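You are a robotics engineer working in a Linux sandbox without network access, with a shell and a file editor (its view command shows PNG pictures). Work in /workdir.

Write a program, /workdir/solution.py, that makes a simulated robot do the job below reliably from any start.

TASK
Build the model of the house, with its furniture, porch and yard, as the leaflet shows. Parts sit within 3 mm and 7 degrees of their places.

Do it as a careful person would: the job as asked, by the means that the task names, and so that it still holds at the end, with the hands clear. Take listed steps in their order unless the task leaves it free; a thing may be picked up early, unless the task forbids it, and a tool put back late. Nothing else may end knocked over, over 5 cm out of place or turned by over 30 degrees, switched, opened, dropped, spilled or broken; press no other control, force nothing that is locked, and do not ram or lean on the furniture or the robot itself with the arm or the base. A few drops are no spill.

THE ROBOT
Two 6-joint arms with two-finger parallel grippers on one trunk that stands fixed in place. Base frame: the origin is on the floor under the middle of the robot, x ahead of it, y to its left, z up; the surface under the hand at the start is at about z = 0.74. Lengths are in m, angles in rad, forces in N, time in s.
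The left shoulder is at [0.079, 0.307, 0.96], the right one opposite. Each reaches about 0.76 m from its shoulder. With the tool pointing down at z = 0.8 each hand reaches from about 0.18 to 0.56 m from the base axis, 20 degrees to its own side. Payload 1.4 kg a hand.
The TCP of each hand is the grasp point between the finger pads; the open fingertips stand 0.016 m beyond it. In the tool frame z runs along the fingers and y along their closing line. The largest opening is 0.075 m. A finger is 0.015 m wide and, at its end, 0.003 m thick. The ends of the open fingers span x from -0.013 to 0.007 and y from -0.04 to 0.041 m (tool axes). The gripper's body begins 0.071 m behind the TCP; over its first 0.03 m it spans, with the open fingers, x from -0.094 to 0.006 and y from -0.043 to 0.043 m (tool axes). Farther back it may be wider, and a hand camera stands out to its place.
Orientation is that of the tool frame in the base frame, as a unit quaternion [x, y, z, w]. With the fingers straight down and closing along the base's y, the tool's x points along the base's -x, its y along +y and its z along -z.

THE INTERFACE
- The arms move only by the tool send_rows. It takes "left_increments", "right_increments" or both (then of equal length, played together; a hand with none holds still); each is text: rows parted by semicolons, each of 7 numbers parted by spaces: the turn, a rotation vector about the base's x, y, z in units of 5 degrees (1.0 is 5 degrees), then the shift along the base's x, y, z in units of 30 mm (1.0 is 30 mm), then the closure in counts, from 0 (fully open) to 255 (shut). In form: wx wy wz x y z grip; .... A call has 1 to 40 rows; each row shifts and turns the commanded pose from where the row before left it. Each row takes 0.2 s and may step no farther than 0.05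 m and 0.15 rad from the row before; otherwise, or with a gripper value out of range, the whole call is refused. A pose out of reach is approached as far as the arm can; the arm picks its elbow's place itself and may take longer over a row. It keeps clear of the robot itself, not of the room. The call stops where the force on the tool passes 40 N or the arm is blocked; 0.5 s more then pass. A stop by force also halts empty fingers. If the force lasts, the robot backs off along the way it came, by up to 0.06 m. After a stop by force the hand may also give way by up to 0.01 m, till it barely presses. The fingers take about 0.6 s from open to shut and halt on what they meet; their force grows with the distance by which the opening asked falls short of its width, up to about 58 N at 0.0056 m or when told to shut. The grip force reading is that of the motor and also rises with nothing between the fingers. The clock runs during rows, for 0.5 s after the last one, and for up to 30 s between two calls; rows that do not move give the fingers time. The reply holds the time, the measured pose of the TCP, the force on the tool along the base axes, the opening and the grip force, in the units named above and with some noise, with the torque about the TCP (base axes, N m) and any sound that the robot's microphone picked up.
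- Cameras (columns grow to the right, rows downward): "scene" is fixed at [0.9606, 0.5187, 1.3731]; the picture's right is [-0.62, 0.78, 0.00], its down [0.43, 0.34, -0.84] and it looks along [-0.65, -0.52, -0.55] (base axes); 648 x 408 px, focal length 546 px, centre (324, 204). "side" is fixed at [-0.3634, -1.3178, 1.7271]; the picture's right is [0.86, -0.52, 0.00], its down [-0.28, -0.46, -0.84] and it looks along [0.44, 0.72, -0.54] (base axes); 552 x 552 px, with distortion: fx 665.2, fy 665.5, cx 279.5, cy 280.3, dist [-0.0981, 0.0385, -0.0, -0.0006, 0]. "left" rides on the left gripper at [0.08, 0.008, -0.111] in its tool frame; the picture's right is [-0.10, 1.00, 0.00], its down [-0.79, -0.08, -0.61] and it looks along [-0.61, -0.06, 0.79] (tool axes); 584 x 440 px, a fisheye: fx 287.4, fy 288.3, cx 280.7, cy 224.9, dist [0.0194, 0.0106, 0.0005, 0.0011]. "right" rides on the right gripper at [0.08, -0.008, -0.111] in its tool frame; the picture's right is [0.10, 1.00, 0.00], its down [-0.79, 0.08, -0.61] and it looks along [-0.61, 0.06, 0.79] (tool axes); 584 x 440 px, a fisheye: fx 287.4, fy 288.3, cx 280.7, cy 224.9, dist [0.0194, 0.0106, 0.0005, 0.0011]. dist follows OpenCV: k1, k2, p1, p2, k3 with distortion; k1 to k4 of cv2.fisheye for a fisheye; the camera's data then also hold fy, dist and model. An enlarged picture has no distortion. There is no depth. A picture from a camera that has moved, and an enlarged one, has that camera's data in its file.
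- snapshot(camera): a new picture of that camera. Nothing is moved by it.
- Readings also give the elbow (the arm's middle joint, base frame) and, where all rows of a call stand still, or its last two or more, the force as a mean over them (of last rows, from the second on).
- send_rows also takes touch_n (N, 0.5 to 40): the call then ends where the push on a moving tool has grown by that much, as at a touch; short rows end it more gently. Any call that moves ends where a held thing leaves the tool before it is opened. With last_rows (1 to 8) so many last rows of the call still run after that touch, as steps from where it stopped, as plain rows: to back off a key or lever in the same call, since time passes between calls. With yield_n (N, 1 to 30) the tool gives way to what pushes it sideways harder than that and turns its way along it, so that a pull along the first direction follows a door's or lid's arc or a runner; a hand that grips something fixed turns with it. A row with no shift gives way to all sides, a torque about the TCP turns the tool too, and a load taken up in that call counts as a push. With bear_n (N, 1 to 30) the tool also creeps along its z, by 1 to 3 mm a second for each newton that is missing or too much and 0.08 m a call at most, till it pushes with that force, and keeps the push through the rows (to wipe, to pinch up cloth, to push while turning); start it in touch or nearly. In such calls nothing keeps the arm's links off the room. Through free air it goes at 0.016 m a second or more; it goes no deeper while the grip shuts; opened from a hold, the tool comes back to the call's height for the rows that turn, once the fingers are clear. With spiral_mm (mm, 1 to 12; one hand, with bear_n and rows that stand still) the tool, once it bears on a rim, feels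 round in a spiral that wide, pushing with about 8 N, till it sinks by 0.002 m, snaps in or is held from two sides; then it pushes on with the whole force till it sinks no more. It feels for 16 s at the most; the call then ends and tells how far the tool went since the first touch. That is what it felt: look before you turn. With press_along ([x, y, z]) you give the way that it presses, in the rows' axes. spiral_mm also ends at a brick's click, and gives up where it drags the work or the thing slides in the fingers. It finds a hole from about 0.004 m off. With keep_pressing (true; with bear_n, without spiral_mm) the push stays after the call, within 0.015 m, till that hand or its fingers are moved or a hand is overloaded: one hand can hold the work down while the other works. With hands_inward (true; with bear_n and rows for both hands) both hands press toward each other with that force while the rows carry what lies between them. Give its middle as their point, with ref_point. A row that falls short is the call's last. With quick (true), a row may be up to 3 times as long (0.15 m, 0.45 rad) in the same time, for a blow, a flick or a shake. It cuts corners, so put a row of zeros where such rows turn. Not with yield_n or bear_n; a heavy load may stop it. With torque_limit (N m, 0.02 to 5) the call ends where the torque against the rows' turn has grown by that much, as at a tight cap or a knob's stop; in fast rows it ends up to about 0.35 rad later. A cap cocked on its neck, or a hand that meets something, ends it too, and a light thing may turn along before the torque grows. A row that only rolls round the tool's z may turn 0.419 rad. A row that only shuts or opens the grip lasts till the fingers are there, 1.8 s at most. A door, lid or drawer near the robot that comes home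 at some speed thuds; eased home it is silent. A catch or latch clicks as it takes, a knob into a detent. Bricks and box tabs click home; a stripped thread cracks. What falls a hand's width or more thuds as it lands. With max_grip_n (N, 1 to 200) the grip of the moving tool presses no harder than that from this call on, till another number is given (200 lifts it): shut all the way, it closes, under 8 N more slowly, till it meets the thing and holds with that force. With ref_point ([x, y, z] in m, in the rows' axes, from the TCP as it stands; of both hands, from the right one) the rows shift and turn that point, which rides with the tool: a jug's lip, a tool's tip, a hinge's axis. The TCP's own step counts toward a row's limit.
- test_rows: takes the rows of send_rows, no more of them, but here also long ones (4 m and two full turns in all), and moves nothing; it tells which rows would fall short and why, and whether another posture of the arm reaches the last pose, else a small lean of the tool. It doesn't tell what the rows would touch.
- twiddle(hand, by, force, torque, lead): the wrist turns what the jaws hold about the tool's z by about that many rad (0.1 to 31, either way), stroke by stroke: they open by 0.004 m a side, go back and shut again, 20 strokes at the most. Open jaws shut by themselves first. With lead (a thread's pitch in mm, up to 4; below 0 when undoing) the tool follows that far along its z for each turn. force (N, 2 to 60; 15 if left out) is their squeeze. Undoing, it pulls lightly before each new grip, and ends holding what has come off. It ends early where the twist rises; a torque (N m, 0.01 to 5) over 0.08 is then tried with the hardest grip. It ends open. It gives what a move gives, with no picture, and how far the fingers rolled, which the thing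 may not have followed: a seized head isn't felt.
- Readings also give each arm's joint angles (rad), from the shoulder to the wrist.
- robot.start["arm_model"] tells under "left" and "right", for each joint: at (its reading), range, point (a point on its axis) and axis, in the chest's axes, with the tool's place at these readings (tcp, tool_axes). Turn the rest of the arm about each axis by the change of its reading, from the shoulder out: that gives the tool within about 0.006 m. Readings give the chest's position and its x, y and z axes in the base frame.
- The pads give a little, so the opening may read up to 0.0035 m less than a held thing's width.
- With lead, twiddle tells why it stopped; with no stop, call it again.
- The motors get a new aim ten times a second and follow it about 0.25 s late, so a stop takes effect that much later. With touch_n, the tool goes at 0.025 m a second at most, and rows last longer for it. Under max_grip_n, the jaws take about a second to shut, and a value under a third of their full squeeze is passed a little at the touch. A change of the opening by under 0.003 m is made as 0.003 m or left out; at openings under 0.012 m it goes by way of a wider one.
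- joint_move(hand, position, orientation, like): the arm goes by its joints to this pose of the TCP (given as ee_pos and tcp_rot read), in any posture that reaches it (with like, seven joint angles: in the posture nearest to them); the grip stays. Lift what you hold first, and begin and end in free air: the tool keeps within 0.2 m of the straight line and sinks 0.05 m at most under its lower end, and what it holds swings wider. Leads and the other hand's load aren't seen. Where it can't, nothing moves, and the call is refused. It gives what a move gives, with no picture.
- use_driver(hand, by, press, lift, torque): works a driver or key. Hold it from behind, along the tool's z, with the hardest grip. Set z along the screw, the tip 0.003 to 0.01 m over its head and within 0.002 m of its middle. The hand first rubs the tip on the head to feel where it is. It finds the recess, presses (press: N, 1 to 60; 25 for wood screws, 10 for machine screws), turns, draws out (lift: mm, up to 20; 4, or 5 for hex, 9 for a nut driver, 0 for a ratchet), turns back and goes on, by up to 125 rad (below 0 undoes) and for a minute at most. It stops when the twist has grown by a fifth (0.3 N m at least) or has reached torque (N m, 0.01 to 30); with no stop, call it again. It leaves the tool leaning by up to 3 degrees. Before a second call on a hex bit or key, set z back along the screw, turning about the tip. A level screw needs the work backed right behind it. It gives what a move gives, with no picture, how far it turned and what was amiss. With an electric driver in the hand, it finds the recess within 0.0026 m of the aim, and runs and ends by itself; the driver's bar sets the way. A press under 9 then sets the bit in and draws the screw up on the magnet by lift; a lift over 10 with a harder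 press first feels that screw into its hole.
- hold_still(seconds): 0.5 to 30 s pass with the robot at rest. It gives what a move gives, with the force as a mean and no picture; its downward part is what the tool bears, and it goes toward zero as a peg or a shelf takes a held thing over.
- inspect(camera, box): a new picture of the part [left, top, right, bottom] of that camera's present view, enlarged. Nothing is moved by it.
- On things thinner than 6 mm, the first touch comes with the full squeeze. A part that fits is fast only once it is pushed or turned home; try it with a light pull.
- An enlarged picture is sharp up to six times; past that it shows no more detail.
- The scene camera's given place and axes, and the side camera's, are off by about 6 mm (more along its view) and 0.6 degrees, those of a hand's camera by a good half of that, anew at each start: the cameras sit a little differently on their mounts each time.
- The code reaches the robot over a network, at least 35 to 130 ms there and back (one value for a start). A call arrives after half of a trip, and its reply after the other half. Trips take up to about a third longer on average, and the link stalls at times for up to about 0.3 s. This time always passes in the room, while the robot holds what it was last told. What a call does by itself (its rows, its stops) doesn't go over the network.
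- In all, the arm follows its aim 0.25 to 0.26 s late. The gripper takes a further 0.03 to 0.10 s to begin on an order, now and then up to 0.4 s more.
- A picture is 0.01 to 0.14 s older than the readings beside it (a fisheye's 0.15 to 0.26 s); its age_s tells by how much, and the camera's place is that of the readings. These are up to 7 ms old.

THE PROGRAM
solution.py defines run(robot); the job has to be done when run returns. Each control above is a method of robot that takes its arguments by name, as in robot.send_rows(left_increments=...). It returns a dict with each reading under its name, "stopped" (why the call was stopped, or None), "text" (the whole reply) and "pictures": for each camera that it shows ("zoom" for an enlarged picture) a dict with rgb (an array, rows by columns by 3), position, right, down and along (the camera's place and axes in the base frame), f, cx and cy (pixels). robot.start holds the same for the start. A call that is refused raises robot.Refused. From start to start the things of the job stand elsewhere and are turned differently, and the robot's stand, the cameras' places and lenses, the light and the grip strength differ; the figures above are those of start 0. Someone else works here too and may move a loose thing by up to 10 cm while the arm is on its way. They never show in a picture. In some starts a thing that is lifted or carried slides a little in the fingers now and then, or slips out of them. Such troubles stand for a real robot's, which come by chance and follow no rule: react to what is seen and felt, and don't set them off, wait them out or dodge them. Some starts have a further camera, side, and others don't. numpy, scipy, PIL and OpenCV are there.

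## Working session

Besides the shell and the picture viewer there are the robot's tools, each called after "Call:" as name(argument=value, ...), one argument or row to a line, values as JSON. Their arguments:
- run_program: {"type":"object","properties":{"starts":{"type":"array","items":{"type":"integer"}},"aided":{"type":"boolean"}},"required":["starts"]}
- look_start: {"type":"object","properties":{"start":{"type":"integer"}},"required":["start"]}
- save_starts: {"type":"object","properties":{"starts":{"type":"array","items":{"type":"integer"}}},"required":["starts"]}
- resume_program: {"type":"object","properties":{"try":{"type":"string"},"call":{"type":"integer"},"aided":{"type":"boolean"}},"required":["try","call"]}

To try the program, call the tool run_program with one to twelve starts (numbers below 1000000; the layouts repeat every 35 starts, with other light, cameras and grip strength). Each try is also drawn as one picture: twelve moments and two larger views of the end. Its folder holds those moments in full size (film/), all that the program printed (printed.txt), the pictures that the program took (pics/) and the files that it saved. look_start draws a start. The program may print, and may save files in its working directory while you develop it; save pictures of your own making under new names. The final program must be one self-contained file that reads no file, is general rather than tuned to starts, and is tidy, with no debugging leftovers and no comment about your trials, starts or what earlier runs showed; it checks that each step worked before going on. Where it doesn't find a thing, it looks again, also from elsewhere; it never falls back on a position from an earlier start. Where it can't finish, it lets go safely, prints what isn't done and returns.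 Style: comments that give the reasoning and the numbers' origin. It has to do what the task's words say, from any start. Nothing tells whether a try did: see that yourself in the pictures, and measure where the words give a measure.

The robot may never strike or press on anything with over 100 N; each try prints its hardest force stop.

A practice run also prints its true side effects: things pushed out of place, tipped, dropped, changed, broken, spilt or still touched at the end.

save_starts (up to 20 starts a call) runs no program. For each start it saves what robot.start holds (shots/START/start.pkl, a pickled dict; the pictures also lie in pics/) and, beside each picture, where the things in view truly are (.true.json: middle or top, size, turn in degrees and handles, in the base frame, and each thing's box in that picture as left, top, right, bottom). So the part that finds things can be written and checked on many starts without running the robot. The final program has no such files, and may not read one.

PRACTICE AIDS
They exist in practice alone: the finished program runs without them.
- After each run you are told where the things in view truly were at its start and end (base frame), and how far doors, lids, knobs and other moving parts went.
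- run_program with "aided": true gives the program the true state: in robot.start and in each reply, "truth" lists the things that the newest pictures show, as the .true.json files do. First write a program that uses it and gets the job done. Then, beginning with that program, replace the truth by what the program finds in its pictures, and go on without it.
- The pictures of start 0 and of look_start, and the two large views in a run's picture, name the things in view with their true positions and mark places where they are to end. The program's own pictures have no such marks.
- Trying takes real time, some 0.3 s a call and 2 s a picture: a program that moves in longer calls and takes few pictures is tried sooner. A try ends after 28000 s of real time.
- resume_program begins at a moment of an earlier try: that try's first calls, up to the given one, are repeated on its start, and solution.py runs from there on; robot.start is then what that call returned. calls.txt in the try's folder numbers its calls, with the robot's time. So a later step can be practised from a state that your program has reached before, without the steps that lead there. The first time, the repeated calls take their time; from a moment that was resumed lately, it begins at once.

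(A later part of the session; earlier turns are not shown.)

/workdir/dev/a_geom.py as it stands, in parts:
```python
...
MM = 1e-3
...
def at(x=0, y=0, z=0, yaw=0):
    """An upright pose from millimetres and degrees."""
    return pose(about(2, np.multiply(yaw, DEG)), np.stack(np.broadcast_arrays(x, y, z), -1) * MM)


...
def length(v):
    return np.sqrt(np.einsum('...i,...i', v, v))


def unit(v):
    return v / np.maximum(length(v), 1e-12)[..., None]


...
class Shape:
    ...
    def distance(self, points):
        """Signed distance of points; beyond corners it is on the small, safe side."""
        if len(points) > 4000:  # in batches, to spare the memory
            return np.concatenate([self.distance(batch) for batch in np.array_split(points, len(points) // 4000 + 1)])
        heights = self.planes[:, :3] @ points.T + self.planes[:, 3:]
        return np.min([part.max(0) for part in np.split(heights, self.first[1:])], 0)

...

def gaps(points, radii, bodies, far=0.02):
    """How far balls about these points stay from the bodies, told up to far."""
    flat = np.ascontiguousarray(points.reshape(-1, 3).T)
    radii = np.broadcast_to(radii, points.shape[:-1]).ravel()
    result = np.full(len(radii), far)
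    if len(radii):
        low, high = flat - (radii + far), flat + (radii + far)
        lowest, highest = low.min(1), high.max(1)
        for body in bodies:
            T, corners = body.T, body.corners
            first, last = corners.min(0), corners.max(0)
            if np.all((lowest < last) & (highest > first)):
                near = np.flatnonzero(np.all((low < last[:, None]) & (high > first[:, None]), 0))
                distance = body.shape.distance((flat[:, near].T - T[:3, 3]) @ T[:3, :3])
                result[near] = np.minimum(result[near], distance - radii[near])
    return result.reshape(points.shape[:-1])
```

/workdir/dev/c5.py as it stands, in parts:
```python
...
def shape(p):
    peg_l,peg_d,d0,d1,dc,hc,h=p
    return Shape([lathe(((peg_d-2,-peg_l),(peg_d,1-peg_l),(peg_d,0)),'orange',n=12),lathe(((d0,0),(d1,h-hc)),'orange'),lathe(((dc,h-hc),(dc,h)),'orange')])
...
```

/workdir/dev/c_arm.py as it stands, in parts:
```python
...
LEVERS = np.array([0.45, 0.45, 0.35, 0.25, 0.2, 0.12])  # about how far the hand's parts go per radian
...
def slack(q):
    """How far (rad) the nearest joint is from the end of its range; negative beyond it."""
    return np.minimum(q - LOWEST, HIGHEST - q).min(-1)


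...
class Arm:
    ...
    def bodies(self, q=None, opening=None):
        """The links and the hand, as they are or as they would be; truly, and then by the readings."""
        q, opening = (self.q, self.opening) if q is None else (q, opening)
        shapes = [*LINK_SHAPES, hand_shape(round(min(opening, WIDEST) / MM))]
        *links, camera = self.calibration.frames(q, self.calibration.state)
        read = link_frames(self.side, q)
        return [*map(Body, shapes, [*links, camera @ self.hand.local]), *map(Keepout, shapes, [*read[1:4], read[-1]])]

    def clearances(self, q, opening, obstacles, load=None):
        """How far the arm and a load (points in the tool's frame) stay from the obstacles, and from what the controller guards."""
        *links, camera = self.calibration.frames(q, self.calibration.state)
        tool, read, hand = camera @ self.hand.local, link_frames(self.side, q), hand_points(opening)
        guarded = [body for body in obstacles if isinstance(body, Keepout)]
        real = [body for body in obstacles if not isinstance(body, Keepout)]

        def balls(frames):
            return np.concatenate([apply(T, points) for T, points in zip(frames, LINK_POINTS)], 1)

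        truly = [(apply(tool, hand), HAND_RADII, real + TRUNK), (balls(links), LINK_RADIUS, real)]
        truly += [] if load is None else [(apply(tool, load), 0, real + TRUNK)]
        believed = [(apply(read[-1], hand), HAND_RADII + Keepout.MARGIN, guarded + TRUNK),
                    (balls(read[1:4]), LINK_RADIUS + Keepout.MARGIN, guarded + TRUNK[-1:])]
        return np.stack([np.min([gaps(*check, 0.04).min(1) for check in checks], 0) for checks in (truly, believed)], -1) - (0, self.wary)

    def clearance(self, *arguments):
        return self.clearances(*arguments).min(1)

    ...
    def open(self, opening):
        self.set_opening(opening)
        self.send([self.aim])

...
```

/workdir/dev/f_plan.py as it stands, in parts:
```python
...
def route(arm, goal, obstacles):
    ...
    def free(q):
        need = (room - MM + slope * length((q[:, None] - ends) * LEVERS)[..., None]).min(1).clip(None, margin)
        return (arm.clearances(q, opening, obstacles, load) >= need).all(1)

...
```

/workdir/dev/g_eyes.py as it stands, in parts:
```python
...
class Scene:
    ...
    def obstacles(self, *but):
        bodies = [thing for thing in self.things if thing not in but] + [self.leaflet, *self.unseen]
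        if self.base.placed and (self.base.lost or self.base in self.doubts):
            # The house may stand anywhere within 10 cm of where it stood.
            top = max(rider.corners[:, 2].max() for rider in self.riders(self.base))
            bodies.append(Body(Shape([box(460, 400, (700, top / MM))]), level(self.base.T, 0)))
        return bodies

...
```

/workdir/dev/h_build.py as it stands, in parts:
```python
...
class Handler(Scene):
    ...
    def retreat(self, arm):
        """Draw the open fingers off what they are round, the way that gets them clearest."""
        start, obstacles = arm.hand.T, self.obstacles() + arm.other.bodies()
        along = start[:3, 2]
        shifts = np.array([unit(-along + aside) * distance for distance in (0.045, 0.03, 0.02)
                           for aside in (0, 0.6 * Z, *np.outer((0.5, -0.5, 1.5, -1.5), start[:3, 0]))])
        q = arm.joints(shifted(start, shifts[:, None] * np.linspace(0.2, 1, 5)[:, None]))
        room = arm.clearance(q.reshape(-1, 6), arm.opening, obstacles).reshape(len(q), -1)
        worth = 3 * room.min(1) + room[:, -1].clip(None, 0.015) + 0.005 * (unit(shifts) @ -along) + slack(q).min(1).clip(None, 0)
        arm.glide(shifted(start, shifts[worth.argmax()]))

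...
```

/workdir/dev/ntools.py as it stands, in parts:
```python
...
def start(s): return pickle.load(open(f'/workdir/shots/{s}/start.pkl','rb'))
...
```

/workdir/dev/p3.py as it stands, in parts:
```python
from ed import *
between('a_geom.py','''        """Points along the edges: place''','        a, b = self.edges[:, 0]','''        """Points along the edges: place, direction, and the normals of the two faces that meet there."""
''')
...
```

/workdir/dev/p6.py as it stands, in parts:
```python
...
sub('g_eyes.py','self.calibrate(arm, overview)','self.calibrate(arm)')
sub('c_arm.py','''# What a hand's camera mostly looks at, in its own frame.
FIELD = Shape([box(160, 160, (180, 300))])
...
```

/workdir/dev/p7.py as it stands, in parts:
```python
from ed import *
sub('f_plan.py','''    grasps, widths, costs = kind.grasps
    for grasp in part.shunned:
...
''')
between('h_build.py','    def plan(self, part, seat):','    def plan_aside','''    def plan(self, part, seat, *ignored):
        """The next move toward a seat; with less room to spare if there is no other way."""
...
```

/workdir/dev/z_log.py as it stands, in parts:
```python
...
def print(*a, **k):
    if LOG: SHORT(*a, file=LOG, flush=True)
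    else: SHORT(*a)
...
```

```bash
cd /workdir/dev; mkdir -p old11; cp [a-h]_*.py old11/; cat ed.py; python3 -c "import numpy; print(numpy.__version__)"; cat > /tmp/e.py <<'E'
exec(open('ed.py').read())
s=open('a_geom.py').read()
i=s.index('def gaps(points')
s=s[:i]+'''def near_balls(points, radii, bodies, far):
    """For each body within far of balls about these points: its number, the numbers of those balls, and their gaps."""
    flat = np.ascontiguousarray(points.reshape(-1, 3).T)
    radii = np.broadcast_to(radii, points.shape[:-1]).ravel()
    low, high = flat - (radii + far), flat + (radii + far)
    lowest, highest = low.min(1, initial=np.inf), high.max(1, initial=-np.inf)
    for number, body in enumerate(bodies):
        T, corners = body.T, body.corners
        first, last = corners.min(0), corners.max(0)
        if np.all((lowest < last) & (highest > first)):
            near = np.flatnonzero(np.all((low < last[:, None]) & (high > first[:, None]), 0))
            yield number, near, body.shape.distance((flat[:, near].T - T[:3, 3]) @ T[:3, :3]) - radii[near]


def gaps(points, radii, bodies, far=0.02):
    """How far balls about these points stay from the bodies, told up to far."""
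    result = np.full(points.size // 3, far)
    for _, near, gap in near_balls(points, radii, bodies, far):
        result[near] = np.minimum(result[near], gap)
    return result.reshape(points.shape[:-1])


def least_gaps(points, radii, bodies, far=0.04):
    """As gaps, but only the least of each row of balls, and for each body by itself."""
    result = np.full((len(bodies), len(points)), far)
    for number, near, gap in near_balls(points, radii, bodies, far):
        np.minimum.at(result[number], near // points.shape[1], gap)
    return result.T
'''
open('a_geom.py','w').write(s)
s=open('c_arm.py').read()
s=s.replace('''"""How far the arm and a load (points in the tool's frame) stay from the obstacles, and from what the controller guards."""''',
 '''"""How far the hand, the links and a load (points in the tool's frame) stay from each obstacle, and from what the controller guards."""''')
s=s.replace('''        return np.stack([np.min([gaps(*check, 0.04).min(1) for check in checks], 0) for checks in (truly, believed)], -1) - (0, self.wary)
''','''        return np.hstack([least_gaps(*check) for check in truly] + [least_gaps(*check) - self.wary for check in believed])
''')
open('c_arm.py','w').write(s)
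s=open('f_plan.py').read()
s=s.replace('''        need = (room - MM + slope * length((q[:, None] - ends) * LEVERS)[..., None]).min(1).clip(None, margin)
''','''        # That one thing is very close at an end is no leave to come as close to the others.
        allowed = np.minimum(room, room.min(1, keepdims=True).clip(margin / 2, None))
        need = (allowed - MM + slope * length((q[:, None] - ends) * LEVERS)[..., None]).min(1).clip(None, margin)
''')
open('f_plan.py','w').write(s)
s=open('h_build.py').read()
s=s.replace('''        start, obstacles = arm.hand.T, self.obstacles() + arm.other.bodies()
        along = start[:3, 2]
''','''        start = arm.hand.T
        along = start[:3, 2]
''')
s=s.replace('''        room = arm.clearance(q.reshape(-1, 6), arm.opening, obstacles).reshape(len(q), -1)
        worth = 3 * room.min(1) + room[:, -1].clip(None, 0.015) + 0.005 * (unit(shifts) @ -along) + slack(q).min(1).clip(None, 0)
''','''        room, apart = (arm.clearance(q.reshape(-1, 6), arm.opening, bodies).reshape(len(q), -1) for bodies in (self.obstacles(), arm.other.bodies()))
        worth = (3 * room.min(1) + room[:, -1].clip(None, 0.015) + 2 * apart.min(1).clip(None, 0)
                 + 0.005 * (unit(shifts) @ -along) + slack(q).min(1).clip(None, 0))
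''')
open('h_build.py','w').write(s)
E
python3 /tmp/e.py; diff old11/h_build.py h_build.py; diff old11/f_plan.py f_plan.py; diff old11/c_arm.py c_arm.py; sed -n 120,184p z_log.py
```

```text
def sub(f,a,b,n=1):
    s=open(f).read(); assert s.count(a)>=1,(f,a); assert n==0 or s.count(a)==1,(f,a,s.count(a)); open(f,'w').write(s.replace(a,b))
def between(f,a,b,new):
    s=open(f).read(); i=s.index(a); j=s.index(b,i+1) if b else len(s); open(f,'w').write(s[:i]+new+s[j:])
2.3.5
53c53
<         start, obstacles = arm.hand.T, self.obstacles() + arm.other.bodies()
---
>         start = arm.hand.T
58,59c58,60
<         room = arm.clearance(q.reshape(-1, 6), arm.opening, obstacles).reshape(len(q), -1)
<         worth = 3 * room.min(1) + room[:, -1].clip(None, 0.015) + 0.005 * (unit(shifts) @ -along) + slack(q).min(1).clip(None, 0)
---
>         room, apart = (arm.clearance(q.reshape(-1, 6), arm.opening, bodies).reshape(len(q), -1) for bodies in (self.obstacles(), arm.other.bodies()))
>         worth = (3 * room.min(1) + room[:, -1].clip(None, 0.015) + 2 * apart.min(1).clip(None, 0)
>                  + 0.005 * (unit(shifts) @ -along) + slack(q).min(1).clip(None, 0))
147c147,149
<         need = (room - MM + slope * length((q[:, None] - ends) * LEVERS)[..., None]).min(1).clip(None, margin)
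---
>         # That one thing is very close at an end is no leave to come as close to the others.
>         allowed = np.minimum(room, room.min(1, keepdims=True).clip(margin / 2, None))
>         need = (allowed - MM + slope * length((q[:, None] - ends) * LEVERS)[..., None]).min(1).clip(None, margin)
271c271
<         """How far the arm and a load (points in the tool's frame) stay from the obstacles, and from what the controller guards."""
---
>         """How far the hand, the links and a load (points in the tool's frame) stay from each obstacle, and from what the controller guards."""
284c284
<         return np.stack([np.min([gaps(*check, 0.04).min(1) for check in checks], 0) for checks in (truly, believed)], -1) - (0, self.wary)
---
>         return np.hstack([least_gaps(*check) for check in truly] + [least_gaps(*check) - self.wary for check in believed])
    try: return old(self, seat, part)
    finally: LAST['seat'] = None; print('  result misfit', m())
@wrap(Scene, 'search_base')
def _(old, self, view, seeds=None):
    s, T = old(self, view, seeds); print('  base search %.2f' % s, p6(T)); return s, T
@wrap(Scene, 'measure_fingers')
def _(old, self, arm):
    before = arm.hand.local; LAST['best'] = []; old(self, arm); print('  fingers', arm.name, np.array(LAST['best']), d6(difference(inv(arm.hand.local), inv(before))))
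@wrap(globals(), 'best_fit')
def _(old, *a):
    s = old(*a); LAST.setdefault('best', []).append(s); return s
@wrap(Scene, 'find_tray')
def _(old, self, views):
    old(self, views); print('  tray', p6(self.tray.T))
@wrap(Scene, 'find_missing')
def _(old, self, *a):
    if LOG: LAST['f'] = LAST.get('f', 0) + 1; dump((self, a), 'find%d' % LAST['f'])
    print(' find_missing', LAST.get('f'), *map(name_of, self.missing)); r = old(self, *a); print(' still missing', *map(name_of, self.missing), 'hunches', *('%s %.2f' % (name_of(p), s) for s, p, T in r)); return r
@wrap(Search, 'find')
def _(old, self, kind, rests, places):
    t = time.time(); s, T = old(self, kind, rests, places); print('  find', kind.name, len(rests), len(places), '%.2f' % s, p6(T), '%.1fs' % (time.time() - t)); return s, T
@wrap(Search, 'near')
def _(old, self, kind, T0, loose):
    t = time.time(); s, T = old(self, kind, T0, loose); print('  near', kind.name, '%.2f' % s, p6(T), d6(difference(T, T0)), '%.1fs' % (time.time() - t)); return s, T
@wrap(Scene, 'confirm')
def _(old, self, part):
    print(' confirm', name_of(part), p6(part.T)); LAST['confirms'] = LAST.get('confirms', 0) + 1; LAST['refits'] = True
    try: r = old(self, part)
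    finally: LAST['refits'] = False
    print('  there' if r else '  NOT THERE', 'seated' if part.seated else ''); return r
def err(arm, goal): return d6(difference(arm.hand.T @ pose(p=Z * .009), goal @ pose(p=Z * .009)))
@wrap(Arm, 'glide')
def _(old, self, goal, *a, **k):
    d = length(goal[:3, 3] - self.hand.T[:3, 3]) / MM; ok = old(self, goal, *a, **k); ok or print('   PRESSING c%d' % calls(self)); print('   %s c%d %.0f' % ('fix' if a else 'glide', calls(self), d), err(self, goal), 'lead', ((self.aim - self.q) * 1e3).round().astype(int), 'F', np.round(self.robot.last[self.name + '_ft_force']).astype(int)); return ok
@wrap(Arm, 'send')
def _(old, self, aims, *a, **k):
    old(self, aims, *a, **k); LAST.setdefault('sends', []).append((self.name, np.array(aims), self.q, self.trend, bool(self.load), calls(self)))
@wrap(Arm, 'shut')
def _(old, self, force):
    T = self.hand.T; old(self, force); print('   shut %.1f' % (self.opening / MM), self.robot.last[self.name + '_grip_force'], err(self, T))
@wrap(Scene, 'travel')
def _(old, self, arm, goal):
    n, t = calls(self), time.time(); old(self, arm, goal); print('   travel', arm.name, calls(self) - n, '%.1fs' % (time.time() - t), err(arm, arm.tool(goal)))
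@wrap(Handler, 'take')
def _(old, self, arm, part, grasp, width):
    print(' TAKE c%d' % calls(self), arm.name, name_of(part), p6(part.T), 'width %.1f lean %.0f' % (width / MM, angle((part.T @ grasp)[:3, 2], -Z) / DEG), (apply(grasp, Z * .009) / MM).round()); old(self, arm, part, grasp, width)
@wrap(Handler, 'put')
def _(old, self, arm, seat, turn):
    part = arm.load; print(' PUT c%d' % calls(self), arm.name, name_of(part), 'seat' if seat in self.seats else 'SPOT', p6(seat.T), 'lean %.0f' % (angle((seat.T @ turn @ inv(part.local))[:3, 2], -Z) / DEG)); LAST['seat'] = seat, turn, part
    try: old(self, arm, seat, turn)
    finally: LAST['seat'] = None
    print('  result', d6(difference(inv(seat.T) @ part.T, turn)), 'misfit %.1f %.1f' % tuple(np.divide(seat.misfit(part), (MM, DEG))))
@wrap(Scene, 'measure')
def _(old, self, *a, **k):
    ok = old(self, *a, **k)
    if LAST.get('seat'): seat, turn, part = LAST['seat']; print('     rel', d6(difference(inv(seat.T) @ part.T, turn)))
    return ok
@wrap(Builder, 'step')
def _(old, self):
    if LOG: dump(self, 's%04d' % calls(self))
    print('STEP c%d t%.0f mem %d' % (calls(self), time.time() - LAST.get('t0', 0), peak()))
    if LAST.get('until') and LAST['until'](self): return False
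    try: return old(self)
    except Trouble as e: both('TROUBLE c%d step %d' % (calls(self), len(self.done) + 1), e); raise
    except ValueError: both('VALUEERROR', traceback.format_exc()[-600:]); raise
```

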